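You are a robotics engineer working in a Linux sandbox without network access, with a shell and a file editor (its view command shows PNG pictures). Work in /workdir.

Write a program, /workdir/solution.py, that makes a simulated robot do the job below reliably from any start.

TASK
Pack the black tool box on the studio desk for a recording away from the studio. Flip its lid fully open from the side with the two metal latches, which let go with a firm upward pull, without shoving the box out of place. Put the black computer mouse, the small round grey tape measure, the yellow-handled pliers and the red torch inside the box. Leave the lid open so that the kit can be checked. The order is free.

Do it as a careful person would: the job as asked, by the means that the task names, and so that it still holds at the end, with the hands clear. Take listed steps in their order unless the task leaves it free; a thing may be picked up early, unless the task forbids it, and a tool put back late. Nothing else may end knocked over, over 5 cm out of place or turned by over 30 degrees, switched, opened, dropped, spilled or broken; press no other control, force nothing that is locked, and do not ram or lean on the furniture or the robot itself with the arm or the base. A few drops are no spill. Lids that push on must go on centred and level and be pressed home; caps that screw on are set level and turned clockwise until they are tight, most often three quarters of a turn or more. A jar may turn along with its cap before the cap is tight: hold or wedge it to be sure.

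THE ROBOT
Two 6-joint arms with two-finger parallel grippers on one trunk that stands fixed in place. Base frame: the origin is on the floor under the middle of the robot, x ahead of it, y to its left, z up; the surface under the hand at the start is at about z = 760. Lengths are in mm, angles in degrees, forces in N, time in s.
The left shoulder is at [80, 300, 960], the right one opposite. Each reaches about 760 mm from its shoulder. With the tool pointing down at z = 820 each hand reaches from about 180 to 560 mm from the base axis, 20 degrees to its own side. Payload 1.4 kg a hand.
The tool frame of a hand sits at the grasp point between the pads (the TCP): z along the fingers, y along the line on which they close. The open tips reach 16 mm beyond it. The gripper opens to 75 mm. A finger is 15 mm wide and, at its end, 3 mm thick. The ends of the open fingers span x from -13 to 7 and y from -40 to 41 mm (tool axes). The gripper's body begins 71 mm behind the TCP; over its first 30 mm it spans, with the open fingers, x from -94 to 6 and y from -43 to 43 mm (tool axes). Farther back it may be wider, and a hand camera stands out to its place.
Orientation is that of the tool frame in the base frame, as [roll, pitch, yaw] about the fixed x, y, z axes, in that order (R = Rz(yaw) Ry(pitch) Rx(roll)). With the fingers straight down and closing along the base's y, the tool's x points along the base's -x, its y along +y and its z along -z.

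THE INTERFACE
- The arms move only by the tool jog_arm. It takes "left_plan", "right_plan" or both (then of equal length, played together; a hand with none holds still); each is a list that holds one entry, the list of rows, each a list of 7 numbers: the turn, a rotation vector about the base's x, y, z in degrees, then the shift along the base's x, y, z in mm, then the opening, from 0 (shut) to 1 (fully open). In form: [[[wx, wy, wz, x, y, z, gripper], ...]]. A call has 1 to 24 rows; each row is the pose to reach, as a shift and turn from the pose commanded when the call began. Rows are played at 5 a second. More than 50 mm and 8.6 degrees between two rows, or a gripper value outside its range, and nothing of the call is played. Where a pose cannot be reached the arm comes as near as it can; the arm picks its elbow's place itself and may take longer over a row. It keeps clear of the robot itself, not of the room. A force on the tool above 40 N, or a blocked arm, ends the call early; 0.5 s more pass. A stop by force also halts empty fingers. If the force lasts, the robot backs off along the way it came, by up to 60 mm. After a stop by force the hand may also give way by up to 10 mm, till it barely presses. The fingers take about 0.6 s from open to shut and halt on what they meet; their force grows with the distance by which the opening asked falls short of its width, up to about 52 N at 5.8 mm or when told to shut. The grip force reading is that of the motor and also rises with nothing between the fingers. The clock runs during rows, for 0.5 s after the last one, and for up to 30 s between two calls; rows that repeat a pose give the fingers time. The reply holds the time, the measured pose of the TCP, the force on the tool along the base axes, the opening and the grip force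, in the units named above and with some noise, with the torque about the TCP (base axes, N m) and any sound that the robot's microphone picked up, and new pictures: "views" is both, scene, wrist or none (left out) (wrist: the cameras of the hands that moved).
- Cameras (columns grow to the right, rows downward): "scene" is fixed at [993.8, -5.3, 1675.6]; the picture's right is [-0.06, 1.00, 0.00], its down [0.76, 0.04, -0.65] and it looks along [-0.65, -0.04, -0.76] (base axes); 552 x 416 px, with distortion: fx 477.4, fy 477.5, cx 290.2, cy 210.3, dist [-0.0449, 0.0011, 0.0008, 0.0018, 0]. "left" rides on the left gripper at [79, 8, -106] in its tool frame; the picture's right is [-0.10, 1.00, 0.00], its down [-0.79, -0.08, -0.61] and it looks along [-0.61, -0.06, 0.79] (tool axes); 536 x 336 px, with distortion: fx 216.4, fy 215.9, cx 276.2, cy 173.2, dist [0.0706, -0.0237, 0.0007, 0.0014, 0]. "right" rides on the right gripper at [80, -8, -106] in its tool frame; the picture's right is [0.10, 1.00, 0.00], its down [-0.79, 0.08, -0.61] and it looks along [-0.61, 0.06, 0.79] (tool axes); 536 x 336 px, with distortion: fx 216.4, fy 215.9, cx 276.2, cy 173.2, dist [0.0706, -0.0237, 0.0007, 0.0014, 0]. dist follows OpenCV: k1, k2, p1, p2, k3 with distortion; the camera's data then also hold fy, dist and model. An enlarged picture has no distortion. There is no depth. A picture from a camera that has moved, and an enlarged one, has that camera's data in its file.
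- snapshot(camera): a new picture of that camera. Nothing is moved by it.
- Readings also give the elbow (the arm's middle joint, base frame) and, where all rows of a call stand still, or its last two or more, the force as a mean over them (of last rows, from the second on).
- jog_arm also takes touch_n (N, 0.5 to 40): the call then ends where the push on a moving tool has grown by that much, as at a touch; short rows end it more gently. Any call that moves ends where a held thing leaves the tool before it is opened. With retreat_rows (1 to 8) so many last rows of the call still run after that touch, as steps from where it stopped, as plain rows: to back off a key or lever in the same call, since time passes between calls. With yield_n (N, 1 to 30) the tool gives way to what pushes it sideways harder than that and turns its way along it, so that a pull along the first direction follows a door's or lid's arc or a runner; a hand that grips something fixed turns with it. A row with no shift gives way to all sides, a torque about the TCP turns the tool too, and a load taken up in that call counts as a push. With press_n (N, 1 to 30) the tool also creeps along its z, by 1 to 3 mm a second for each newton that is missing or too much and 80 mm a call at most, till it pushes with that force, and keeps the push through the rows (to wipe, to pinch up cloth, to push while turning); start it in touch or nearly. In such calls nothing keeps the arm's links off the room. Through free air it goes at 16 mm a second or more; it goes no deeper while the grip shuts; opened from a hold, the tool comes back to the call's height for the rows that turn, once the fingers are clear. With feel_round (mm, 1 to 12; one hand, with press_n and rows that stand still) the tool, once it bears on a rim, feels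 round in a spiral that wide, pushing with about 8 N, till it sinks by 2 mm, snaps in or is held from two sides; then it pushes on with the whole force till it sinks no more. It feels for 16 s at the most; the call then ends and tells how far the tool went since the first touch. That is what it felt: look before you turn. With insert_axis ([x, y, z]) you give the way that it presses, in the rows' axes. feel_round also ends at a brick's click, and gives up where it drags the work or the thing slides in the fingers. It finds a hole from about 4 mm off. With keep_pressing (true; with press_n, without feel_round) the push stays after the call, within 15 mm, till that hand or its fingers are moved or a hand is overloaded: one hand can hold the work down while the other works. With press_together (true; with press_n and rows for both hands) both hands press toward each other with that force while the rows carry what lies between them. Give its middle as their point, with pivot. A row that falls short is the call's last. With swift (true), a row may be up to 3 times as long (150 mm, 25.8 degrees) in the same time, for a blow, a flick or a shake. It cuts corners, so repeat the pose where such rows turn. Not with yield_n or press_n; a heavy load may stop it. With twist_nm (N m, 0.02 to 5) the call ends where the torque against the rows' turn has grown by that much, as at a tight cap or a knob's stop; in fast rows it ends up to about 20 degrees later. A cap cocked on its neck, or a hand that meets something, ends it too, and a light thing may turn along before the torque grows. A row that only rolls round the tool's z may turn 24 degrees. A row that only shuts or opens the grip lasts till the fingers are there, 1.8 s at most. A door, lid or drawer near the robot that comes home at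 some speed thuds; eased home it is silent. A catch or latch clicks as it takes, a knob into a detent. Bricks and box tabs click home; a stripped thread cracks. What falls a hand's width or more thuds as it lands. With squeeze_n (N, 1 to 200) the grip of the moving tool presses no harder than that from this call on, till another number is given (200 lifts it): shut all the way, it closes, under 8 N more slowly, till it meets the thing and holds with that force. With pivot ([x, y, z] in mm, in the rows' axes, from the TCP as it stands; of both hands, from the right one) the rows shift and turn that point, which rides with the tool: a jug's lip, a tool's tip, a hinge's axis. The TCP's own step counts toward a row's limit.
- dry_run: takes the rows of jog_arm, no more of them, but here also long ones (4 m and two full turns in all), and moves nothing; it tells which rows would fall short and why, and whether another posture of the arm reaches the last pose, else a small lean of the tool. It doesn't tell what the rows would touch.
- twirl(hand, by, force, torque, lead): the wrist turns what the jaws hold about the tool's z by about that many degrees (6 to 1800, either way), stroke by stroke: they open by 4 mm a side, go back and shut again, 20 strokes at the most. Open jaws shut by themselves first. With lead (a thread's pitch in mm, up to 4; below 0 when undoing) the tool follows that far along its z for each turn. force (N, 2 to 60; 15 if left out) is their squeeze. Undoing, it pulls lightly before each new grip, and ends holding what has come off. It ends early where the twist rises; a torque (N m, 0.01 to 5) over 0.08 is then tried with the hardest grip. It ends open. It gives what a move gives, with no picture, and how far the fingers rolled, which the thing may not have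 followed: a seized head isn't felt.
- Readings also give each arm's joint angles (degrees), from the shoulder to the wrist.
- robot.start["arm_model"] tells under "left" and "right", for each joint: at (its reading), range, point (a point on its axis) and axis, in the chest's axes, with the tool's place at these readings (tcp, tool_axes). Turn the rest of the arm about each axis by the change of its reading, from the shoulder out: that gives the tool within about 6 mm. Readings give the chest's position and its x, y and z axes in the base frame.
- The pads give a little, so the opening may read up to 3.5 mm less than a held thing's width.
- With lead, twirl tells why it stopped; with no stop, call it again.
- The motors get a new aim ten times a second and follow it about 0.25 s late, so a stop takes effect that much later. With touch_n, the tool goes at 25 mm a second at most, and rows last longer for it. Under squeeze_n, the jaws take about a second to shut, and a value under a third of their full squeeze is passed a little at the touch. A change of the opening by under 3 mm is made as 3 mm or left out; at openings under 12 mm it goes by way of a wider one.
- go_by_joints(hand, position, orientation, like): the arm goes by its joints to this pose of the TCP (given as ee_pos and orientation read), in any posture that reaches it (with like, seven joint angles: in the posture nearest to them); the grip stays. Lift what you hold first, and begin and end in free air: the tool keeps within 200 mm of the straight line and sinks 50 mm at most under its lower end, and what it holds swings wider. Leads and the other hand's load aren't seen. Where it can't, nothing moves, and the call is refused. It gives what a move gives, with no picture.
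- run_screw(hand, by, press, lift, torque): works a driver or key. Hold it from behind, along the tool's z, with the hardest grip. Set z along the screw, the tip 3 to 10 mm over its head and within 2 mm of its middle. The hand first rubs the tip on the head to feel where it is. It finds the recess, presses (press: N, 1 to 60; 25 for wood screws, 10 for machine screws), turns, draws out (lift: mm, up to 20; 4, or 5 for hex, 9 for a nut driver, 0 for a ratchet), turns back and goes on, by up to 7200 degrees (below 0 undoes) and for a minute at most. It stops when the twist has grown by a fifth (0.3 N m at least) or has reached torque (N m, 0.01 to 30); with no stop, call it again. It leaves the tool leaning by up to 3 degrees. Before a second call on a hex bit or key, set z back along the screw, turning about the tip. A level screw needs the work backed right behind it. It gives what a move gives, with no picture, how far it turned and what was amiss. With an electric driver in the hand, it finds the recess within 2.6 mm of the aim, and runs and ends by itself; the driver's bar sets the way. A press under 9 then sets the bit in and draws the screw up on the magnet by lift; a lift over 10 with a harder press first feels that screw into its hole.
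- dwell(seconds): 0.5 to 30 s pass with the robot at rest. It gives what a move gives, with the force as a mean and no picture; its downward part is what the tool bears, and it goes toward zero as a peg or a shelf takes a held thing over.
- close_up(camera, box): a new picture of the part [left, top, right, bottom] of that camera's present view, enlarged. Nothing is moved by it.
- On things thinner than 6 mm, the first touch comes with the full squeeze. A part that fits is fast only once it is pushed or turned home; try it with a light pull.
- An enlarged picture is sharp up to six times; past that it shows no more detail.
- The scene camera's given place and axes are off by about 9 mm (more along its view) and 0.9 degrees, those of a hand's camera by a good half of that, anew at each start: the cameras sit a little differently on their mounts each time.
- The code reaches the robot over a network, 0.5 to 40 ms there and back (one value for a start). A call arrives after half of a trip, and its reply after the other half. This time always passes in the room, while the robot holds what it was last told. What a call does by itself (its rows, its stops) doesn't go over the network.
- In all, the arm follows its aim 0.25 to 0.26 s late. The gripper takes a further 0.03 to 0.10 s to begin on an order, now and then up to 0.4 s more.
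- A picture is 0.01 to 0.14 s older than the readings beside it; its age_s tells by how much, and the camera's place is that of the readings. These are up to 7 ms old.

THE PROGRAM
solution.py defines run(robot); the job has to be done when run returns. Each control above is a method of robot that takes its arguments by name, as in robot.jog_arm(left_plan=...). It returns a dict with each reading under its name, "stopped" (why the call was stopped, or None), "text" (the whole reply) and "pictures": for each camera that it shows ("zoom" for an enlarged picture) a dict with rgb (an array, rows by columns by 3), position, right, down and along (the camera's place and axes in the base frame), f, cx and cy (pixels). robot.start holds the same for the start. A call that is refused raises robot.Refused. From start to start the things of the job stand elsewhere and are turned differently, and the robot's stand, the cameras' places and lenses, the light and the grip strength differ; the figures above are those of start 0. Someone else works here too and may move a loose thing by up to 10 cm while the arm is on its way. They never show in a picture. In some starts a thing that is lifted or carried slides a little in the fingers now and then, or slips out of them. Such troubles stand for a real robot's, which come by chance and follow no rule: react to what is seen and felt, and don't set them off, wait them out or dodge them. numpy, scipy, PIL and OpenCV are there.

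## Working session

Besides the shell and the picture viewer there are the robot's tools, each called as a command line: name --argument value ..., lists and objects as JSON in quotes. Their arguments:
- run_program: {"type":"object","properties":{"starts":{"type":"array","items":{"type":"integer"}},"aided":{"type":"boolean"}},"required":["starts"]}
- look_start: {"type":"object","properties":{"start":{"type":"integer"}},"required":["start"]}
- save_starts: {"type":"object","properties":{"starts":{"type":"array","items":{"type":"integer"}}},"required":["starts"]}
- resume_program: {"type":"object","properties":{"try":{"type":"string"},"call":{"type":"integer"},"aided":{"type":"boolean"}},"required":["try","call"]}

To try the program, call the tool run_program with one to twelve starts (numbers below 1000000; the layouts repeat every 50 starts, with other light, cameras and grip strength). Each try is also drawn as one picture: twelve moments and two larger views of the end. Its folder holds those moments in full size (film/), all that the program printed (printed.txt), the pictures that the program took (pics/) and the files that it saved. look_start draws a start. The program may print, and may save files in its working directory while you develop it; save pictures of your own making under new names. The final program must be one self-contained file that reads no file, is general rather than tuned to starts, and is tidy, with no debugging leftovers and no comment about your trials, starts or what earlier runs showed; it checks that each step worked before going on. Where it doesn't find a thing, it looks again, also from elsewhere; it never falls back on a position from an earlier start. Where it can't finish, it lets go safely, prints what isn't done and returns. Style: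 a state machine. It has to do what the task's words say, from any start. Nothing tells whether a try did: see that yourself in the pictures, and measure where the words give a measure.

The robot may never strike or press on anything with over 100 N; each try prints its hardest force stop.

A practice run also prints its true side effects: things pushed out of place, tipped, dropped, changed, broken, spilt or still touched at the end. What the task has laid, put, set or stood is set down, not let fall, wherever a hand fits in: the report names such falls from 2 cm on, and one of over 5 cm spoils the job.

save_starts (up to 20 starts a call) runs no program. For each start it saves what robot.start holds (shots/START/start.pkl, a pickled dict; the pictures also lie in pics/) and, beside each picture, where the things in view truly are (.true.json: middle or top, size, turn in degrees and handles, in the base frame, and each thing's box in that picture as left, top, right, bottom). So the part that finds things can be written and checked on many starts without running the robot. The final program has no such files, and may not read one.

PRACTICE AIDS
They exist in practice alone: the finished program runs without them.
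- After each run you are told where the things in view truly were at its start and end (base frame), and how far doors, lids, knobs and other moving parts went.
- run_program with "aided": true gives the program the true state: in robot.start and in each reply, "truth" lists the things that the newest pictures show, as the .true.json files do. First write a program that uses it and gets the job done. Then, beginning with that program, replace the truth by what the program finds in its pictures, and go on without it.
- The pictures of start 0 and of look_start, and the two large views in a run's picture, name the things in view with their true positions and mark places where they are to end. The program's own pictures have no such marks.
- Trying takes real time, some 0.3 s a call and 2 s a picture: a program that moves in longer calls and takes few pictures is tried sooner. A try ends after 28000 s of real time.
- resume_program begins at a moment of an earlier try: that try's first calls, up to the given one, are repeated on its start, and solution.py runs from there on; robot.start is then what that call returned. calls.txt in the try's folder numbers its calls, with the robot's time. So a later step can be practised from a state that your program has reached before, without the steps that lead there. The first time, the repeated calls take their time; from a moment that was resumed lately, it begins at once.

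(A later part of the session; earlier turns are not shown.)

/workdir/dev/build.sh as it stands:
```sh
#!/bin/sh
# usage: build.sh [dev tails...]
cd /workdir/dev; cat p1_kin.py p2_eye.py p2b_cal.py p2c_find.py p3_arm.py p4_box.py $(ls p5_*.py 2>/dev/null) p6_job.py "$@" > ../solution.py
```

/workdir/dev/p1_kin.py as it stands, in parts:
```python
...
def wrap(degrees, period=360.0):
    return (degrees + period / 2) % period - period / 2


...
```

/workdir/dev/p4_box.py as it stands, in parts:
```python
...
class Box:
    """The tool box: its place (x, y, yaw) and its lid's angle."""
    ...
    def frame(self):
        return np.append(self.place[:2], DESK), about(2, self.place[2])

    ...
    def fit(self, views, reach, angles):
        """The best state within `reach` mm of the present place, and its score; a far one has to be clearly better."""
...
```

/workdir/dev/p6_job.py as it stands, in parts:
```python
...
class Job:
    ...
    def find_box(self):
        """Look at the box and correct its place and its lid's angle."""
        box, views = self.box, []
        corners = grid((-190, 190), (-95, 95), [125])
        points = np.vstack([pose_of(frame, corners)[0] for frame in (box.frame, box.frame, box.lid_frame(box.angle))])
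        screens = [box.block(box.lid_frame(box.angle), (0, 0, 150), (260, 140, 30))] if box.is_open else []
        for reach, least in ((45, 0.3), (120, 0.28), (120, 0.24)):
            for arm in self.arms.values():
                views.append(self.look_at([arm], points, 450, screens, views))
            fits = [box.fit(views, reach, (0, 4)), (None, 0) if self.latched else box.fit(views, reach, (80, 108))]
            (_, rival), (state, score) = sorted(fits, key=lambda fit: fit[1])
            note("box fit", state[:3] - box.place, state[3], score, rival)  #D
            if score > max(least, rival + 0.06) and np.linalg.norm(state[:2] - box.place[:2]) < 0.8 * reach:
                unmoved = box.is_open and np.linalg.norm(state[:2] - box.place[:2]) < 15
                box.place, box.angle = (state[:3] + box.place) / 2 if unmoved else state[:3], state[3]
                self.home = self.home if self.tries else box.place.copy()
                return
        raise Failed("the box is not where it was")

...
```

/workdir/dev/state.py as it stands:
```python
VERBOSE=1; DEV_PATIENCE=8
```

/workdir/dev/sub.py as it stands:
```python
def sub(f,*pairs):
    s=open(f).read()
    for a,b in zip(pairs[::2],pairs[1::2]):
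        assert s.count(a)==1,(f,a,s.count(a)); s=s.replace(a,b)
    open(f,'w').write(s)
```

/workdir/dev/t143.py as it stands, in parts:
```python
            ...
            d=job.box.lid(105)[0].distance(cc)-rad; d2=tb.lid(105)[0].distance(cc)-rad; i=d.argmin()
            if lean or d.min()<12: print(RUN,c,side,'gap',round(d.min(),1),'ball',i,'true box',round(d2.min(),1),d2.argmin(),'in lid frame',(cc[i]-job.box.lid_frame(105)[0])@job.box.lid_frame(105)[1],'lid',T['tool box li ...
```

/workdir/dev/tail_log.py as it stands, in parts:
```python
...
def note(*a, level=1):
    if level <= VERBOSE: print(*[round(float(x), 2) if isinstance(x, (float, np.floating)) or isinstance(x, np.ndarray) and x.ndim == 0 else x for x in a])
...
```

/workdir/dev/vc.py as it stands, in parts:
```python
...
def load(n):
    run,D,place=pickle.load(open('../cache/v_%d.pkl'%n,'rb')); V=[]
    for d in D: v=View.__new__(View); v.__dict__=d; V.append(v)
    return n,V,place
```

```bash
cd /workdir/dev; cat ../runs/075_start91/printed.txt | cut -c1-150 | grep -v "^  down\|^  over\|^  grip" | head -75; cat > t145.py <<'EOF'
import pickle,sys,numpy as np
for run in sys.argv[1:]:
    start,log=pickle.load(open('/workdir/runs/%s/log.pkl'%run,'rb'))
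    last={t['name']:t for t in start['truth']}
    for i,(n,kw,r) in enumerate(log):
        for t in r.get('truth',[]):
            if t['name'] in ('notepad','tumbler','mug','water bottle'):
                o=last.get(t['name'])
                if o and (np.linalg.norm(np.subtract(t['centre'],o['centre']))>1.5 or abs(t['yaw']-o['yaw'])>1): print(run,i+1,t['name'],o['centre'],o['yaw'],'->',t['centre'],t['yaw'],'prev seen',o.get('i'), t.get('size'))
                last[t['name']]=dict(t,i=i+1)
EOF
python3 t145.py 075_start91 075_start87 075_start73 075_start58 074_start53 074_start55 074_start96 073_start82 073_start99 073_start62 072_start76 072_start61 072_start80 070_start71 070_start78 070_start74
```

```text
== 0 survey t 0
matches 1290 box [552.8 144.2 120.7] 0.63
brink 220.3 -2.0 chest 159.01 0.8
pliers [ 360.7 -266.8  236.6] 0.83 [-6.7 -2.2 -0.6]
torch [278.8 -26.3 293.3] 0.78 [ 5.2 -3.7 -2.3]
mouse [ 601.7 -329.    98.2] 0.48 [ -5.7 -10.   -3.2]
tape measure [273.7 261.6 287. ] 0.6 [  9.3  -5.6 178. ]
== 46 find_latches t 84
fittings [552.8 144.2 120.7] 0.41 -0.01 0.25 0.04
== 52 find t 117
  spot 2 False mouse [-1.2 -4.  -0.1] 0.51 true z [ 0. 38.] tilt 0 [-4.4 -6.  -3.2]
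== 61 unlatch t 143
lift left 18 [  0.1  13.9 -13.7 -10.3  -0.4] 18 Knock [ -0.   -9.3   7.1 110.4] 9
100 blow 0 width 21.2 | lid -0.0 z 1 0 box [ 14.8 -12.3] -1.0
135 blow 1 width 21.9 | lid 16.2 z 1 60 box [ 16.  -51.4] 0.0
  call 138 STOP row 16 (left hand): the held thing left the tool
unlatch: the carry bar is not in the hand
== 139 recover t 279
  adrift left [ 0.5  0.5 -1.1]
  adrift right [0.2 0.1 1.1]
box fit [28.5 24.7  1.1] 4.0 0.44 0
box fit [28.7 25.8  1.2] 4.0 0.52 0
== 157 unlatch t 309
lift left 18 [  1.   15.9 -16.1 -11.1   0. ] 17 Knock [  -1.5    9.5    7.5 -112.8] 8
185 set back [5.3 6.1 0.6] latched False | lid 2.3 z 1 9 box [  3.3 -13.7] 0.0
box fit [ 4.4  1.4 -0.2] 4.0 0.4 0.18
== 192 open_lid t 377
lift left 103 [ 0.1 22.  -6.3 11.9  2.6] 16 None
208 lifted 22.4 [3.9 1.6 1.9] | lid 101.6 z 1 202 box [  3.4 -13.7] 0.0
214 left | lid 105.0 z 1 199 box [  3.4 -13.7] 0.0
box fit [-21.5 -13.4   0.7] 99.02 0.34 0.14
221 end | lid 105.0 z 1 199 box [  3.2 -13.8] 0.0
pliers Packing left [ -1.   44.1   3.1  -0.8  83.6 -20.9 -24.2  11.2 -46.   43.9   3.2] 12.11 loss 0.0 fall 0.26
  hover [ 1.8 -2.2  1. ] 0.55 rival [ 0.  -0.   0.1] 0.55 true z [-2. 17.] tilt 1 [-8.5 -0.1 -1.6]
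  hover [-1.3 -1.8  0.2] 0.47 rival [ 0.1  0.2 -0.1] 0.47 true z [-2. 17.] tilt 1 [-6.8  0.1 -1.5]
  set 50.0 [ 1.3 -0.6  4.9] true z [ 3. 22.] tilt 1 
  left true z [ 2. 21.] tilt 1 [  3.4 -16.3  -9.2]
  spot 2 True pliers [  2.7  -0.7 351.3] 0.73 true z [ 2. 21.] tilt 1 [  0.7 -15.6  -0.5]
torch Packing left [-0.5  4.1  1.   4.4 90.  78.9 18.1 11.8 98.6  4.1  5.5] 21.16 loss 0.0 fall 0.11
  hover [-1.6 -3.  -0.3] 0.57 rival [ 0.  -0.1  0.1] 0.57 true z [ 0. 44.] tilt 0 [ 6.8 -0.7 -2. ]
  hover [1.6 0.1 0.2] 0.52 rival [ 0.2 -0.6  0. ] 0.52 true z [ 0. 44.] tilt 0 [ 5.3 -1.2 -2.2]
  set 33.8 [-0.7 -0.7  1.4] true z [ 3. 52.] tilt 5 
  left true z [ 4. 48.] tilt 0 [ 10.9 -12.8  -2.6]
  spot 2 True torch [ 2.2 -1.5 -1. ] 0.64 true z [ 4. 48.] tilt 0 [  8.8 -11.3  -1.6]
mouse Staging right [  -0.5   -3.5   -5.     0.2   89.8  350.8 -185.3  -76.1] 6.65 loss 8.0 fall 0.0
  hover [-3.2  4.2 -1.9] 0.48 rival [ 0.  -0.  -0.1] 0.48 true z [ 0. 38.] tilt 0 [ -1.2 -10.3  -1.3]
  hover [-2.   3.5  0.2] 0.41 rival [-0.   0.7 -0.3] 0.41 true z [ 0. 38.] tilt 0 [  0.8 -13.4  -1.5]
  set 58.1 [-2.  -0.2  0.1] true z [ 0. 38.] tilt 0 
  left true z [ 0. 38.] tilt 0 [ 4.4 -3.6 -1.4]
  spot 2 False mouse [  4.6   4.3 357.5] 0.58 true z [ 0. 38.] tilt 0 [-0.2 -7.9  1.2]
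mouse Packing left [ -0.5  32.   -1.   -2.8  89.7 -39.8  10.   16.8 -57.2  33.4   3.6] 14.54 loss 0.0 fall 15.07
  hover [ -0.2 -14.   -1.3] 0.28 rival [-57.3 -84.5  30.9] 0.4 true z [ 0. 38.] tilt 0 [0.  6.1 2.5]
  hover [14. -1.  4.] 0.17 rival [ 98.3   5.9 -30.9] 0.42 true z [-2. 44.] tilt 4 [ 35.8 -24.9   6.2]
== 346 find t 645
  spot 2 False mouse [ 47.6 -19.3  16.4] 0.54 true z [ 0. 38.] tilt 0 [ 1.2 -3.6 -2.3]
tape measure Packing left [  0.4 -34.2   0.5  -0.2  90.  -67.7   6.9  15.9 -76.1  48.6  10.4] 15.46 loss 0.0 fall 6.04
  hover [-5.6  1.1 -1.4] 0.38 rival [-0.1 -0.1 -0. ] 0.38 true z [ 0. 67.] tilt 1 [ 14.9  -6.7 179.4]
  hover [-1.9 -3.2  2.4] 0.38 rival [-0.  -0.1  0. ] 0.38 true z [ 0. 67.] tilt 1 [ 14.7  -3.  176.5]
  set 31.8 [-0.8  0.2  2.9] true z [ 3. 87.] tilt 83 
  left true z [-4. 80.] tilt 101 [-4.  27.7 63.3]
  spot 2 True tape measure [ -8.3  35.5 239.7] 0.29 true z [-4. 80.] tilt 101 [   4.3   -7.7 -176.4]
  spot 3 True tape measure [-35.6   8.1 255.3] 0.26 true z [-4. 80.] tilt 101 [ 31.6  19.6 168.1]
  spot 4 True tape measure [ -9.4  38.6 237.9] 0.27 true z [-4. 80.] tilt 101 [   5.4  -10.8 -174.6]
  spot 2 True tape measure [-108.5  200.1   31.4] 0.22 true z [-4. 80.] tilt 101 [ 104.5 -172.4   31.9]
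  spot 3 True tape measure [-98.9 210.4   4.7] 0.25 true z [-4. 80.] tilt 101 [ 95.  177.4  58.7]
  spot 4 True tape measure [-105.9  201.3  224.9] 0.21 true z [-4. 80.] tilt 101 [ 102.  -173.6 -161.6]
  spot 2 False tape measure [ 86.4 344.2  18.9] 0.24 true z [-4. 80.] tilt 101 [-90.3  43.5  44.4]
  spot 3 False tape measure [-201.8  325.4  176. ] 0.29 true z [-4. 80.] tilt 101 [-162.2   62.4 -112.7]
  spot 4 False tape measure [-323.8  429.9  219.1] 0.28 true z [-4. 80.] tilt 101 [ -40.2  -42.2 -155.8]
mouse Packing left [ -0.5  30.5  -2.3   0.4  90.  -22.3  -5.4   8.4 -55.8  27.2  11.6] 14.59 loss 0.0 fall 15.02
  hover [ 2.1 -6.5 -3. ] 0.33 rival [-130.   -66.    33.7] 0.42 true z [ 0. 38.] tilt 0 [-0.9  2.9  0.7]
  hover [-14.    3.6   4. ] 0.18 rival [ -84.6  -53.6 -136.5] 0.45 true z [ 0. 38.] tilt 0 [15.1 -7.  -6. ]
== 431 find t 807
  spot 2 False mouse [-1.8  0.8 -3.7] 0.44 true z [ 0. 38.] tilt 0 [ 2.9 -4.2  1.7]
  spot 3 False mouse [ 0.6 -2.8 -1.6] 0.57 true z [ 0. 38.] tilt 0 [ 0.5 -0.6 -0.4]
075_start91 134 notepad [430.0, 480.0, 764.0] -90.0 -> [431.0, 488.0, 764.0] -87.0 prev seen 133 [210.0, 297.0, 8.0]
```

```bash
cd /workdir/dev; cat eps.py; cat off.py; cat p2c_find.py
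```

```text
# episodes of hand-camera views from run logs
from off import *
import io
def load(run):
    st,log=pickle.load(open('../runs/%s/log.pkl'%run,'rb')); ck=pickle.load(open('../runs/%s/ckpt.pkl'%run,'rb'))
    def job(b):
        class U(pickle.Unpickler):
            def persistent_load(s,p): return None if p in('robot','view') else st if p=='reply' else globals()[p[6:]] if p.startswith('class:') else kind_of(p)
            def find_class(s,m,n): return globals()[n] if n in globals() and isinstance(globals()[n],type) else super().find_class(m,n)
        return U(io.BytesIO(b)).load()
    base=ck[0][0]; out=[]; T={t['name']:t for t in st.get('truth',[])}; reply=st
    cks=[(c[0],c[1],job(c[2])) for c in ck]
    for i,(n,kw,r) in enumerate(log):
        c=base+i+1; T={**T,**{t['name']:t for t in r.get('truth',[])}}
        if n in('jog_arm','dwell'): reply=r
        if n=='snapshot' and kw['camera']!='scene':
            k=[x for x in cks if x[0]<c][-1]; J=k[2][0]; side=kw['camera']
            if k[1]=='survey': continue
            v=View(side,{**reply,'pictures':r['pictures']}); cal=J.arms[side].calibration; v.position,v.axes=cal.camera(v,cal.values)
            out.append(dict(call=c,ck=k[0],state=k[1],job=J,T0=k[2][2],T=T,view=v))
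    return out
# offline planning with the truth:  from off import *;  job=mkjob(layout)
import sys,os,json,pickle,time
for f in ('p1_kin.py','p2_eye.py','p2b_cal.py','p2c_find.py','p3_arm.py','p4_box.py','p5_things.py','p6_job.py','tail_log.py'): exec(open('/workdir/dev/'+f).read())
sys.path.insert(0,'/workdir/dev')
from fake import Fake
def allT(s):
    A={}
    for c in ['left','right','scene']:
        for t in json.load(open(f'/workdir/shots/{s%50}/pics/000_{c}.true.json'))['things']: A[t['name']]=t
    return A
TN={'mouse':('computer mouse',90),'tape measure':('tape measure',0),'torch':('torch',0),'pliers':('pliers',0)}
def mkjob(n):
    T=allT(n); R=Logged(Fake(n)); R.aided=False; job=Job(R); job.box=Box([*T['tool box']['centre'][:2],T['tool box']['yaw']])
    job.home=job.box.place.copy()
    for t in job.things: a,b=TN[t.kind.name]; t.place=np.array([*T[a]['centre'][:2],T[a]['yaw']+b],float)
    c=np.array([*T['tumbler']['centre'][:2],DESK])
    job.bystanders=[Solid(c,(0,0,68),radius=45),Solid(c+[30,-120,0],(0,0,68),radius=45),Solid(c+[100,900,0],(0,0,193),radius=36)]
    job.brink=Solid(apply(about(2,-3),(-500,0,0))+(c[0]-316,0,DESK),(500,2000,500),about(2,-3))
    for s,a in job.arms.items(): a.play([own(s,PARK)])
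    return job
def typ(job):
    y=wrap(job.box.place[2]); return 'A' if -135<y<-45 else 'B' if 45<y<135 else 'C'


# ------------------------------------------------------------------ shapes
# A thing's frame has its origin on the surface under it and x along its length.

def arc(centre, radius, plane, start=0, end=360):
    angle = np.radians(np.linspace(start, end, 25))
    return np.array(centre) + radius * (np.outer(np.cos(angle), np.eye(3)[plane[0]]) + np.outer(np.sin(angle), np.eye(3)[plane[1]]))


def fourfold(*pieces):
    return mirrored(mirrored(np.vstack(pieces), 0), 1)


def placed(shape, origin, axes):
    """A shape in another frame."""
    return np.c_[shape[:, :3] @ axes.T + origin, shape[:, 3:6] @ axes.T, shape[:, 6:9] @ axes.T, shape[:, 9:]]


def mouse_shape():
    core = np.vstack([arc((29, 0, 10), 11, (0, 1), 0, 90), [(5, 10, 17)], arc((-24.3, 0, 16), 13.8, (0, 1), 90, 180)])
    outline = edge(core, lambda p: p * [1, 1, 0] - np.clip(p, [-24.3, 0, 0], [29, 0, 0]), 16, 0, step=8)
    wheel = edge([(17.5, 0, 32.5), (17.5, 3.7, 32.5), (36, 3.7, 29.5), (36, 0, 29.5)], UP, limit=0.3, step=5)
    return mirrored(np.vstack([outline, wheel]), 1)


def tape_shape():
    hub = np.array([0, 0, 33.5])
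    rim = edge(arc(hub + [0, 16, 0], 25, (0, 2), -50, 230), lambda p: unit((p - hub) * [1, 0, 1]) + [0, 1, 0], 4.5, 0.5, step=14)
    face = edge(arc(hub + [0, 17.5, 0], 28, (0, 2)), (0, 1, 0), limit=0.25, step=14)
    ends = [edge([hub - [0, 12, 0], hub + [0, 12, 0]], (s, 0, 0), 34.3, 0.3, step=8) for s in (-1, 1)]
    return np.vstack([mirrored(np.vstack([rim, face]), 1)] + ends)


def torch_shape():
    def end(hub, radius):
        return edge(arc(hub, radius, (2, 1), 0, 150), lambda p: unit(p - hub) + (np.sign(hub[0]), 0, 0), 2.2, 0.6, step=0.58 * radius)

    return mirrored(np.vstack([edge([(-78, 0, 17.4), (18, 0, 20)], (0, 1, 0), 16.1, 0, step=16), end((-79.3, 0, 17.3), 14),
                               edge([(45, 0, 20.8), (80, 0, 21.7)], (0, 1, 0), 22.5, 0, step=12), end((79.5, 0, 21.8), 20.4)]), 1)


def handle_shape(side):
    sides = [edge([(-80, 20.5 * side, 8), (-35, 20.7 * side, 8), (12, 15.4 * side, 8)], (0, s, 0), 7.9, 0, step=16) for s in (-1, 1)]
    ends = [edge([(x, y * side - 4, 8), (x, y * side + 4, 8)], (x, 0, 0), 2, 0, step=4) for x, y in ((-83.6, 20.5), (16.4, 14.9))]
    return np.vstack(sides + ends)


def round_shape(rings, walls):
    """An upright round thing from its rings (height, radius) and straight walls (from, to, radius)."""
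    return np.vstack([edge(arc((0, 0, z), r, (0, 1)), UP, limit=-2, step=14) for z, r in rings]
                     + [edge([(0, 0, a), (0, 0, b)], (s, 0, 0), r, -1, step=14) for a, b, r in walls for s in (-1, 1)])


# The box's x runs along its hinge, its y from the latches to the hinge.
BODY_EDGES = fourfold(edge([(0, 98.5, 0), (120, 98.5, 0)], (0, 1, 0), step=30),
                      edge([(193.5, 0, 0), (193.5, 80, 0)], (1, 0, 0), step=27),
                      edge([(178, 81.8, 15), (183.3, 87.1, 120)], (1, 1, 0), 16.7, 0.6, step=26),
                      edge([(0, 103.9, 123), (85, 103.9, 123)], (0, 1, 0), step=21),
                      edge([(150, 103.9, 123), (180, 103.9, 123)], (0, 1, 0), step=30),
                      edge([(198.6, 0, 123), (198.6, 85, 123)], (1, 0, 0), step=21))
LID_EDGES = fourfold(edge([(0, 92.3, 161.7), (175, 92.3, 161.7)], (0, 1, 1), 10.9, 0.6, step=25),
                     edge([(187.7, 0, 161.7), (187.7, 80, 161.7)], (1, 0, 1), 10.9, 0.6, step=20),
                     edge([(99.7, 0, 178.4), (99.7, 55, 178.4)], UP, step=27),
                     edge([(179.7, 0, 178.4), (179.7, 55, 178.4)], UP, step=27),
                     edge([(108, 63.7, 178.4), (170, 63.7, 178.4)], UP, step=21),
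                     edge([(0, 5.5, 191.5), (60, 5.5, 191.5)], (0, 1, 0), 5.5, 0.4, step=12))
RIM_EDGES = fourfold(edge([(0, 102.5, 123.5), (180, 102.5, 123.5)], UP, limit=0.2, step=20),
                     edge([(197.5, 0, 123.5), (197.5, 85, 123.5)], UP, limit=0.2, step=14))
LATCH = [(94, -105.5, 108), (94, -105.5, 143), (132, -105.5, 143), (132, -105.5, 108), (94, -105.5, 108)]
HINGE = [(110, 107, 121), (110, 107, 128), (148, 107, 128), (148, 107, 121), (110, 107, 121)]
FITTING_EDGES = mirrored(np.vstack([edge(LATCH[:4], (0, -1, 0), step=6), edge(HINGE, (0, 1, 0), step=6)]), 0)
OPEN_LID_EDGES = np.vstack([LID_EDGES, RIM_EDGES * np.where(np.arange(11) == 8, -1, 1),
                            mirrored(edge(LATCH, (0, -1, 0), step=12), 0),
                            mirrored(edge(np.minimum(LATCH[2:] + LATCH[1:2], (999, 0, 122)), (0, 1, 0), step=12), 0)])


# ----------------------------------------------------------------- finding

def frames(places, level=DESK):
    """Origins and axes of places given as (x, y, yaw)."""
    return np.c_[places[:, :2], np.full(len(places), level)], about(2, places[:, 2])


def agreement(shape, channel, sigma, views, origins, axes, screens=(), margin=15):
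    """For each pose, how well the views bear the shape out; a few strong edges count less than a whole outline."""
    found, shown = total = np.zeros((2, len(origins), len(shape)), np.float32)
    middles = origins + apply(axes, shape[:, :3].mean(0))
    for view in views:
        seen = np.flatnonzero(view.shows(middles, screens, margin))
        for part in np.split(seen, np.arange(1500, len(seen), 1500)) if len(seen) else ():
            total[:, part] += edge_support(shape, origins[part], axes[part], view, view.field(channel, sigma))
    support = 1 - np.exp(-4 * np.maximum(found / (shown + 0.05), -0.2))
    return (support * np.sqrt(shown)).sum(1) / (np.sqrt(shown).sum(1) + 0.35 * len(shape))


class Look:
    """How a kind of thing shows in pictures; `clear` are the half sizes of an oval of plain desk round it.

    It is sought in steps of (x, y, yaw), and looks much the same again after a turn by `period`.
    """

    def __init__(self, shape, channel="grey", clear=None, step=(9, 9, 15), period=180):
        self.shape, self.channel, self.step, self.period = shape, channel, np.array(step, float), period
        self.ring = None if clear is None else arc((0, 0, 0), 1, (0, 1))[1::2] * (*clear, 0)

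    def clutter(self, views, origins, axes, screens):
        total = np.tile([0.3, 1.0], (len(origins), 1))
        for view in views if self.ring is not None else ():
            seen = np.flatnonzero(view.shows(origins + 20 * UP, screens))
            for part in np.split(seen, np.arange(9000, len(seen), 9000)) if len(seen) else ():
                pixels = view.pixels(origins[part, None] + self.ring @ np.swapaxes(axes[part], 1, 2))
                total[part] += cv2.remap(view.busy, pixels, None, cv2.INTER_LINEAR).sum(1)
        return np.maximum(total[:, 0] / total[:, 1] - 0.3, 0)

    def score(self, views, places, sigma, screens=(), level=DESK, tidy=0.6):
        poses = frames(places, level)
        value = agreement(self.shape[::1 + (sigma > 2)], self.channel, sigma, views, *poses, screens)
        return value - tidy * self.clutter(views, *poses, screens) if tidy else value

    def refine(self, views, places, screens=(), level=DESK, keep=8):
        """The best distinct places (x, y, yaw) near the given ones, with their scores, best first."""
        for sigma, spread, count in ((1.2, 0.6 * self.step, 3 * keep), (0.6, 2.0, keep)):
            places = polish(lambda x: self.score(views, x, sigma, screens, level, 0), places, spread, 5, 40)[0]
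            values = self.score(views, places, sigma, screens, level)
            best = np.argsort(-values)[:count] if sigma > 1 else peaks(places[:, :2], values, 40, count)
            places, values = places[best], values[best]
        return list(zip(places, values))

    def adjust(self, views, place):
        """The best place very near a known one, and its score."""
        bounds = place - (14, 14, 4), place + (14, 14, 4)
        for sigma, spread in ((1.2, (7, 7, 2)), (0.6, (2, 2, 1))):
            place = climb(lambda x: self.score(views, x, sigma, tidy=0), place[None], spread, 5, 6, 100, *bounds)[0]
        return place, self.score(views, place[None], 0.6)[0]

    def locate(self, views, low, high, screens=(), level=DESK, tries=60, allowed=None):
        """The best places between two corners that lie outside the screens."""
        places = grid(*map(np.arange, (*low, 0), (*np.add(high, 1), self.period), self.step))
        places = places[allowed(places)] if allowed else places
        for screen in screens:
            places = places[screen.distance(frames(places, level + 10)[0]) > 10]
        if not len(places):
            return [(np.zeros(3), -1.0)]
        values = self.score(views, places, 2.5, screens, level, 0.4)
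        places = places[peaks(places[:, :2], values, 3 * self.step[0], tries)]
        reverse = 2 * apply(about(2, places[:, 2]), self.shape[:, :3].mean(0) * (1, 1, 0)) + (0, 0, 180)
        return self.refine(views, np.vstack([places, places + reverse]), screens, level)


def front_edge(views, heights, near, far, skew):
    """The frame of straight edges that run across in front of the robot, at some heights over the desk."""
    lines = np.vstack([edge([(0, -420, z), (0, 340, z)], UP, limit=-2, step=25) for z in heights])
    places = grid(np.arange(near, far, 2), [0], np.arange(-skew, skew, 0.4))
    x, _, yaw = places[np.argmax(agreement(lines, "grey", 1.2, views, *frames(places), margin=900) + places[:, 0] / 1000)]
    return np.array([x, 0, DESK]), about(2, yaw)


def desk_brink(views):
    """The space off the desk's near edge."""
    centre, axes = pose_of(front_edge(views, [0], 150, 380, 8), (-500, 0, 0))
    return Solid(centre, (500, 2000, 500), axes)


def seen_chest(views):
    """The robot's own chest plate, where the calibrated cameras see it."""
    centre, axes = pose_of(front_edge(views, [35, 115], 135, 200, 2.8), (-122, 0, 75))
    return Solid(centre, CHEST.half, axes)


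BOX_LOOK = Look(np.vstack([BODY_EDGES, LID_EDGES]), step=(14, 14, 5))
CUP_LOOK = Look(round_shape([(92, 38)], [(8, 88, 38)]), step=(7, 7, 180))
BOTTLE_LOOK = Look(round_shape([(212, 15)], [(10, 150, 32), (195, 212, 15)]), step=(7, 7, 180))
```

```bash
cd /workdir/dev; cat p2_eye.py; grep -l "RIM_EDGES\|box.fit\|\.fit(" t*.py | head -20
```

```text
# ---------------------------------------------------------------- pictures

GRIPPER_OUTLINE = np.array([(210, 128), (232, 128), (240, 245), (310, 245), (312, 135), (342, 135),
                            (480, 260), (470, 336), (80, 336), (70, 255)])
CHANNELS = {"grey": ((1 / 3, 1 / 3, 1 / 3), 0.012), "red": ((1, -0.7, -0.3), 0.07), "yellow": ((0.4, 0.6, -1), 0.07)}


def blur(image, sigma):
    return cv2.GaussianBlur(image, (0, 0), sigma)


def reading_pose(reply, side):
    return (np.array(reply[side + "_ee_pos"], float),
            Rotation.from_euler("xyz", reply[side + "_orientation"], degrees=True).as_matrix())


class View:
    """A hand camera's picture without distortion; `position` and `axes` are set by the calibration."""

    def __init__(self, side, reply):
        picture = reply["pictures"][side]
        tcp, tool = reading_pose(reply, side)
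        self.side, self.q = side, inverse(side, tcp, tool, nearest=True)
        self.position = np.array(picture["position"], float)
        self.axes = np.stack([picture["right"], picture["down"], picture["along"]], 1).astype(float)
        self.mount = (tool.T @ (self.position - tcp), tool.T @ self.axes)
        self.focal = np.array([picture["f"], picture.get("fy", picture["f"])], float)
        self.middle = np.array([picture["cx"], picture["cy"]], float)
        lens = np.array([[self.focal[0], 0, self.middle[0]], [0, self.focal[1], self.middle[1]], [0, 0, 1]])
        height, width = picture["rgb"].shape[:2]
        maps = cv2.initUndistortRectifyMap(lens, np.array(picture.get("dist", np.zeros(5)), float), None, lens,
                                           (width, height), cv2.CV_32FC1)
        self.rgb = cv2.remap(np.ascontiguousarray(picture["rgb"]), *maps, cv2.INTER_CUBIC, None, cv2.BORDER_REPLICATE)
        self.mask = ((maps[0] > 2) & (maps[0] < width - 3) & (maps[1] > 2) & (maps[1] < height - 3)).astype(np.uint8)
        cv2.fillPoly(self.mask, [GRIPPER_OUTLINE], 0)
        self.fields = {}

    def pixels(self, points):
        seen = (points - self.position) @ self.axes
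        return (seen[..., :2] / np.maximum(seen[..., 2:], 1) * self.focal + self.middle).astype(np.float32)

    def shows(self, points, screens=(), margin=15):
        pixels = self.pixels(points)
        inside = ((pixels > -margin) & (pixels < np.add(self.mask.shape[::-1], margin))).all(1)
        return inside & ~np.any([screen.hides(self.position, points) for screen in screens], 0)

    def field(self, channel, sigma):
        if (channel, sigma) not in self.fields:
            self.fields[channel, sigma] = edge_field(self.edges(channel), self.mask, sigma)
        return self.fields[channel, sigma]

    def slopes(self, channel):
        image = blur(np.log(self.rgb.astype(np.float32) + 10) @ np.float32(CHANNELS[channel][0]), 0.9)
        return cv2.Scharr(image, -1, 1, 0) / 32, cv2.Scharr(image, -1, 0, 1) / 32

    def edges(self, channel):
        """Edge strength times (cos, sin) of twice the edge's angle, so that its polarity does not matter."""
        gx, gy = self.slopes(channel)
        norm = 3.0 * blur(gx * gx + gy * gy, 3.5) + CHANNELS[channel][1] ** 2
        return np.dstack([(gx * gx - gy * gy) / norm, 2 * gx * gy / norm])

    def busy(self):
        """How much goes on near each pixel, beside the mask."""
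        square = np.hypot(*self.slopes("grey")) ** 2
        return np.dstack([blur(square / (square + 0.06 ** 2), 2) * self.mask, self.mask]).astype(np.float32)

    def features(self):
        """Rays and descriptors of the picture's distinctive points."""
        grey = (255 * np.sqrt(self.rgb.mean(2) / 255)).astype(np.uint8)
        points, found = cv2.SIFT_create(1500, contrastThreshold=0.012).detectAndCompute(grey, self.mask)
        if len(points) < 2:
            return np.zeros((2, 3)), np.zeros((2, 128), np.float32)
        flat = (np.array([point.pt for point in points]) - self.middle) / self.focal
        return np.c_[flat, np.ones(len(flat))], np.sqrt(found / found.sum(1, keepdims=True))


# ------------------------------------------------------------ edge matching
# A shape is a table of edge pieces: point, tangent, facing, rounding radius
# and the cosine down to which the piece faces the camera.

def edge(corners, facing, radius=0.0, limit=0.1, step=10.0):
    """Pieces along a polyline; `facing` is a direction or a function of the points."""
    corners = np.array(corners, float)
    run = np.r_[0, np.cumsum(np.linalg.norm(np.diff(corners, axis=0), axis=1))]
    stops = np.linspace(0, run[-1], max(int(round(run[-1] / step)), 1) + 1)
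    ends = np.stack([np.interp(stops, run, column) for column in corners.T], 1)
    points = (ends[1:] + ends[:-1]) / 2
    faces = unit(facing(points) if callable(facing) else np.tile(facing, (len(points), 1)))
    return np.c_[points, unit(np.diff(ends, axis=0)), faces, np.tile([radius, limit], (len(points), 1))]


def mirrored(shape, axis):
    flip = np.ones(11)
    flip[[axis, axis + 3, axis + 6]] = -1
    return np.vstack([shape, shape * flip])


def edge_field(edges, mask, sigma):
    soft = blur(edges * mask[..., None], sigma) * (1 + sigma * sigma) ** 0.4 if sigma else edges * mask[..., None]
    return np.dstack([soft, mask]).astype(np.float32)


def project_edges(shape, centres, axes, view):
    """Pixels, picture normals and weights of a shape's pieces, for a stack of poses."""
    shape = shape.astype(np.float32)
    point, tangent, facing, (radius, limit) = shape[:, :3], shape[:, 3:6], shape[:, 6:9], shape[:, 9:].T
    back = np.swapaxes(axes, -1, -2)
    ray = point - apply(back, view.position - centres).astype(np.float32)[:, None]
    depth = np.sqrt(np.einsum("nek,nek->ne", ray, ray))
    normal = np.cross(tangent, ray)
    length = np.sqrt(np.einsum("nek,nek->ne", normal, normal)) + 1e-6
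    side = np.einsum("nek,ek->ne", normal, facing) / length
    shown = np.where(radius > 0, abs(side), -np.einsum("nek,ek->ne", ray, facing) / depth) > limit
    to_camera = (back @ view.axes).astype(np.float32)
    seen = (ray + normal * (np.sign(side) * radius / length)[..., None]) @ to_camera
    normal = (normal @ to_camera)[..., :2]
    pixels = seen[..., :2] / np.maximum(seen[..., 2:], 1) * np.float32(view.focal) + np.float32(view.middle)
    return pixels, normal, shown * length / depth * np.minimum(1, 330 / depth)


def edge_support(shape, centres, axes, view, field):
    """For each piece of the shape: how much edge the picture shows along it, and how much it could show."""
    pixels, normal, weight = project_edges(shape, centres, axes, view)
    found = cv2.remap(field, pixels, None, cv2.INTER_LINEAR)
    nx, ny = normal[..., 0], normal[..., 1]
    along = (found[..., 0] * (nx * nx - ny * ny) + found[..., 1] * 2 * nx * ny) / (nx * nx + ny * ny + 1e-6)
    return weight * along, weight * found[..., 2]
t130.py
t39.py
t46.py
t48.py
t62.py
t77.py
t79.py
```

```bash
cd /workdir/dev; cat > t146.py <<'EOF'
from eps import *
for run in sys.argv[1:]:
    E=load(run); groups={}
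    J0=[e['job'] for e in E if e['job'].home is not None][0]; home0=J0.home.copy()
    for e in E:
        if e['state'] in('open_lid','finish','recover') and e['T']['tool box lid']['now']>100: groups.setdefault(e['ck'],[]).append(e)
    for ck,g in groups.items():
        views=[e['view'] for e in g][:2]; e=g[-1]; T,T0=e['T']['tool box'],e['T0']['tool box']
        want=home0+np.append(np.subtract(T['centre'],T0['centre'])[:2],wrap(T['yaw']-T0['yaw']))
        box=Box(e['job'].box.place,105.0); ax=box.frame[1][:2,:2]; out=[]
        for rng in((80,108),(104.5,105.5),(0,4)):
            s,v=box.fit(views,45,rng); out.append('%5.0f %4.0f %4.1f a%3.0f s%.2f'%(*((s[:2]-want[:2])@ax),wrap(s[2]-want[2]),s[3],v))
        print(run,'%-8s'%e['state'],'prior %4.0f %4.0f |'%tuple((box.place[:2]-want[:2])@ax),' | '.join(out),flush=True)
EOF
export OMP_NUM_THREADS=1 OPENBLAS_NUM_THREADS=1
python3 t146.py 075_start91 075_start87 075_start73 075_start58 074_start53 074_start55 074_start96 > /tmp/a.txt 2>&1 &
python3 t146.py 073_start82 073_start99 073_start62 072_start76 072_start61 072_start80 070_start71 070_start78 070_start74 > /tmp/b.txt 2>&1; wait; cat /tmp/a.txt /tmp/b.txt; tail -n 3 audit_a.txt audit_b.txt | cut -c1-200
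```

```text
075_start91 open_lid prior   -2    2 |    -2   29  0.9 a 99 s0.34 |    -7    6  0.8 a105 s0.27 |    -2    2 -3.6 a  2 s0.13
075_start91 finish   prior   -2   29 |    -2   20  1.1 a101 s0.33 |    -1    8  0.8 a104 s0.27 |     2   41 -4.2 a  0 s0.19
075_start87 open_lid prior   -1   -3 |    -2    7  0.9 a103 s0.30 |    -2    2  0.9 a104 s0.28 |    -1   13 -0.4 a  0 s0.16
075_start87 finish   prior   -1    3 |    -3   14  0.6 a102 s0.31 |    -4    4  0.2 a104 s0.27 |    -2   12  0.3 a  0 s0.16
075_start73 open_lid prior    1    1 |     4   17 -0.3 a100 s0.32 |     7   -0  1.9 a105 s0.25 |     1   23  0.4 a  0 s0.21
075_start73 finish   prior    1    2 |     5    3 -0.3 a104 s0.29 |     5    1 -0.3 a104 s0.29 |     0   -2 -0.5 a  0 s0.14
075_start58 open_lid prior   -2    4 |    -0    5 -0.4 a103 s0.37 |     1    2  0.1 a104 s0.36 |     1    4  0.4 a  1 s0.26
075_start58 recover  prior   -1    3 |    -2    6  0.3 a104 s0.38 |    -2    6  0.4 a104 s0.38 |    -4   -1 -0.4 a  0 s0.19
075_start58 recover  prior   -2    5 |    -1    6  0.4 a105 s0.37 |    -1    6  0.5 a105 s0.37 |     2   -1  1.5 a  2 s0.22
075_start58 finish   prior   -1    5 |     1    8  0.1 a104 s0.31 |     1    7  0.2 a104 s0.30 |     7   -3 -1.5 a  0 s0.11
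074_start53 open_lid prior    8    0 |     5    9  0.3 a103 s0.34 |     5    5  0.1 a104 s0.33 |     7   -2 -3.1 a  2 s0.18
074_start53 recover  prior    6    5 |     4   12  0.2 a103 s0.34 |     5    5  0.3 a104 s0.34 |     4   12 -0.8 a  4 s0.15
074_start53 finish   prior    6    5 |     4    9 -0.1 a103 s0.33 |     4    5 -0.2 a104 s0.31 |     0   33 -6.6 a  0 s0.17
074_start55 open_lid prior   -1   -2 |     7    9  0.1 a103 s0.22 |     1    2  0.3 a105 s0.20 |     1   25 -3.6 a  2 s0.22
074_start55 recover  prior    1    2 |    11    6 -0.0 a104 s0.29 |     9    2 -0.0 a104 s0.28 |    -6   19  2.0 a  2 s0.16
074_start55 recover  prior    1    4 |     9   11 -0.6 a102 s0.24 |     6    5  1.9 a105 s0.21 |    -2   12  0.8 a  2 s0.19
074_start55 finish   prior   -0    2 |     8    9 -0.1 a102 s0.30 |     9    1 -0.3 a105 s0.24 |   -13   -2 -2.9 a  0 s0.16
074_start96 open_lid prior    1   -2 |     3    5  0.3 a104 s0.32 |     3    3  0.2 a104 s0.31 |    -2   -8 -2.3 a  3 s0.13
074_start96 finish   prior    2    2 |     5   12  0.3 a102 s0.33 |    -0   -0  0.5 a105 s0.28 |    -2   -1  5.9 a  1 s0.14
073_start82 open_lid prior    1   -3 |     1    8  0.8 a102 s0.38 |     1    2  0.4 a104 s0.28 |     8   10  1.8 a  1 s0.20
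073_start82 finish   prior    1    3 |     2    6  0.7 a103 s0.33 |     4   -1  1.1 a105 s0.28 |    -6    1 -8.9 a  0 s0.15
073_start99 open_lid prior   -0   -2 |     1    9  0.5 a103 s0.33 |     0   -0  0.9 a106 s0.31 |   -18   -5 -1.1 a  2 s0.14
073_start99 finish   prior    0    5 |     1    7  0.4 a103 s0.32 |    -2   -1 -0.3 a105 s0.32 |    -4    0 -2.1 a  0 s0.18
073_start62 open_lid prior   -7   -3 |    -2   -4  0.7 a108 s0.33 |    -1   -4  1.1 a106 s0.32 |     2   -3 -0.4 a  0 s0.26
073_start62 finish   prior   -4   -1 |    -1   -5 -0.0 a106 s0.33 |    -1   -4 -0.1 a106 s0.33 |    -3    6  3.2 a  0 s0.24
072_start76 open_lid prior   -1    5 |    -2    4 -2.2 a102 s0.36 |    -3    1 -1.7 a104 s0.34 |    -5    5 -0.8 a  3 s0.35
072_start76 finish   prior   -2    1 |    -1    4 -0.9 a104 s0.39 |    -0    3 -0.6 a104 s0.38 |     6   -2 -0.3 a  0 s0.23
072_start61 open_lid prior   -1    4 |     2    3  0.2 a104 s0.33 |     2    3  0.2 a105 s0.33 |    -2   11 -0.1 a  4 s0.20
072_start61 recover  prior    1    2 |    -4    5  0.3 a105 s0.38 |    -4    5  0.3 a105 s0.38 |     0    3  2.8 a  0 s0.22
072_start61 recover  prior   -2    4 |    -2    6  0.1 a104 s0.40 |    -2    6  0.1 a104 s0.40 |    -1    7 -1.3 a  2 s0.21
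072_start61 recover  prior   -2    5 |    -3    6  0.4 a105 s0.39 |    -3    6  0.6 a104 s0.39 |     7   -1  1.1 a  0 s0.20
072_start61 finish   prior   -2    6 |    -0    7 -0.1 a105 s0.35 |    -1    6 -0.0 a105 s0.35 |    -2    9  0.3 a  0 s0.23
072_start80 open_lid prior    0    1 |    -7    4  0.7 a104 s0.35 |    -5    2  0.8 a104 s0.34 |     1    9  1.0 a  0 s0.19
072_start80 finish   prior   -3    3 |    -1   -2  0.2 a106 s0.35 |    -5    4  0.5 a104 s0.35 |    -3    7  0.5 a  0 s0.21
070_start71 open_lid prior   -8  -25 |    -0    7 -0.5 a103 s0.39 |     1    3 -0.3 a104 s0.35 |     4  -31 -10.0 a  4 s0.17
070_start71 recover  prior   -0    7 |     0    5 -0.5 a104 s0.33 |     1    3 -0.2 a104 s0.32 |    -7    3 -0.7 a  1 s0.14
070_start71 finish   prior   -0    6 |     0    6 -0.3 a104 s0.36 |     0    3 -0.3 a104 s0.35 |     8   12 -0.3 a  0 s0.13
070_start78 open_lid prior   -2  -37 |     4   -2  0.2 a106 s0.31 |     3    1  0.2 a106 s0.31 |   -19  -51 -4.2 a  4 s0.11
070_start78 recover  prior    3   -4 |     0    6 -0.0 a104 s0.35 |     0    5  0.3 a104 s0.35 |    -3    2 -2.1 a  0 s0.14
070_start78 finish   prior    1    1 |    -2    7 -0.2 a104 s0.30 |    -2    6 -0.1 a104 s0.30 |    -2   17 -1.3 a  0 s0.13
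070_start74 open_lid prior   -0   -3 |     2    6 -0.3 a104 s0.31 |     1    4 -0.4 a104 s0.30 |     5    7  4.1 a  4 s0.13
070_start74 finish   prior    1    3 |     1    9 -0.3 a103 s0.35 |     2    5 -0.2 a104 s0.33 |     5    8 -1.0 a  3 s0.17
==> audit_a.txt <==
42 B 101s  
44 C 136s  pick r box [47 5 5] | set_down/put r box [5 3 159]
46 B 140s  

==> audit_b.txt <==
45 A 87s  open_lid r box str[-57 -57 -51] | park/open_lid r box [3 3 158]
47 A 87s  open_lid r box str[-56 -56 -52] | park/open_lid r box [3 3 158]
49 B 207s  
```

```bash
cd /workdir/dev; cat > /tmp/e1.py <<'EOF'
import sys; sys.path.insert(0,'.')
from sub import sub
sub('p6_job.py', """                unmoved = box.is_open and np.linalg.norm(state[:2] - box.place[:2]) < 15
""", """                if state[3] > 92:
                    state = Box(state[:3], Box.WIDE_OPEN).fit(views, 36, Box.WIDE_OPEN + np.array([-0.5, 0.5]))[0]
                    note("  refit", state[:3] - box.place)  #D
                unmoved = box.is_open and np.linalg.norm(state[:2] - box.place[:2]) < 15
""", '''        """Look at the box and correct its place and its lid's angle."""''',
'''        """Look at the box and correct its place and its lid's angle. A lid that is far past its balance rests on its stop."""''')
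EOF
python3 /tmp/e1.py
cat > t147.py <<'EOF'
from eps import *
for run in sys.argv[1:]:
    E=load(run); groups={}
    J0=[e['job'] for e in E if e['job'].home is not None][0]; home0=J0.home.copy()
    for e in E:
        if e['state'] in('open_lid','finish','recover') and e['T']['tool box lid']['now']>100: groups.setdefault(e['ck'],[]).append(e)
    for ck,g in groups.items():
        views=[e['view'] for e in g][:2]; e=g[-1]; T,T0=e['T']['tool box'],e['T0']['tool box']
        want=home0+np.append(np.subtract(T['centre'],T0['centre'])[:2],wrap(T['yaw']-T0['yaw']))
        box=Box(e['job'].box.place,105.0); ax=box.frame[1][:2,:2]; out=[]
        s,v=box.fit(views,45,(80,108)); out.append('%5.0f %4.0f %4.1f a%3.0f s%.2f'%(*((s[:2]-want[:2])@ax),wrap(s[2]-want[2]),s[3],v))
        s,v=Box(s[:3],105.0).fit(views,36,105+np.array([-.5,.5])); out.append('%5.0f %4.0f %4.1f a%3.0f s%.2f'%(*((s[:2]-want[:2])@ax),wrap(s[2]-want[2]),s[3],v))
        print(run,'%-8s'%e['state'],' | '.join(out),flush=True)
EOF
export OMP_NUM_THREADS=1 OPENBLAS_NUM_THREADS=1
python3 t147.py 075_start91 075_start87 075_start73 > /tmp/a.txt 2>&1 &
python3 t147.py 074_start55 074_start96 073_start82 > /tmp/b.txt 2>&1; wait; cat /tmp/a.txt /tmp/b.txt; ./build.sh state.py tail_log.py; python3 -m py_compile ../solution.py
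```

```text
075_start91 open_lid    -2   29  0.9 a 99 s0.34 |    -6    7  0.8 a105 s0.27
075_start91 finish      -2   20  1.1 a101 s0.33 |    -1    8  0.8 a104 s0.27
075_start87 open_lid     0    8  1.3 a103 s0.29 |    -2    2  0.9 a104 s0.28
075_start87 finish      -3   14  0.6 a102 s0.31 |    -4    3  0.2 a104 s0.27
075_start73 open_lid     4   17 -0.2 a100 s0.32 |     7   -0  1.9 a106 s0.25
075_start73 finish       4    3 -0.3 a104 s0.29 |     5    1 -0.3 a104 s0.29
074_start55 open_lid     8    9  0.1 a103 s0.21 |     1    2  0.4 a104 s0.20
074_start55 recover      9    6  0.2 a103 s0.29 |     9    2 -0.0 a104 s0.28
074_start55 recover      5   13 -0.4 a102 s0.24 |    -0    3  0.3 a104 s0.21
074_start55 finish       8    8 -0.0 a103 s0.30 |     8    2 -0.4 a105 s0.24
074_start96 open_lid     3    5  0.3 a104 s0.32 |     3    3  0.1 a104 s0.31
074_start96 finish       1   12  0.2 a102 s0.33 |    -0    1  0.5 a105 s0.28
073_start82 open_lid     1    8  0.7 a102 s0.38 |     1    2  0.4 a104 s0.28
073_start82 finish       3    6  0.8 a103 s0.33 |     4   -1  1.0 a104 s0.28
```

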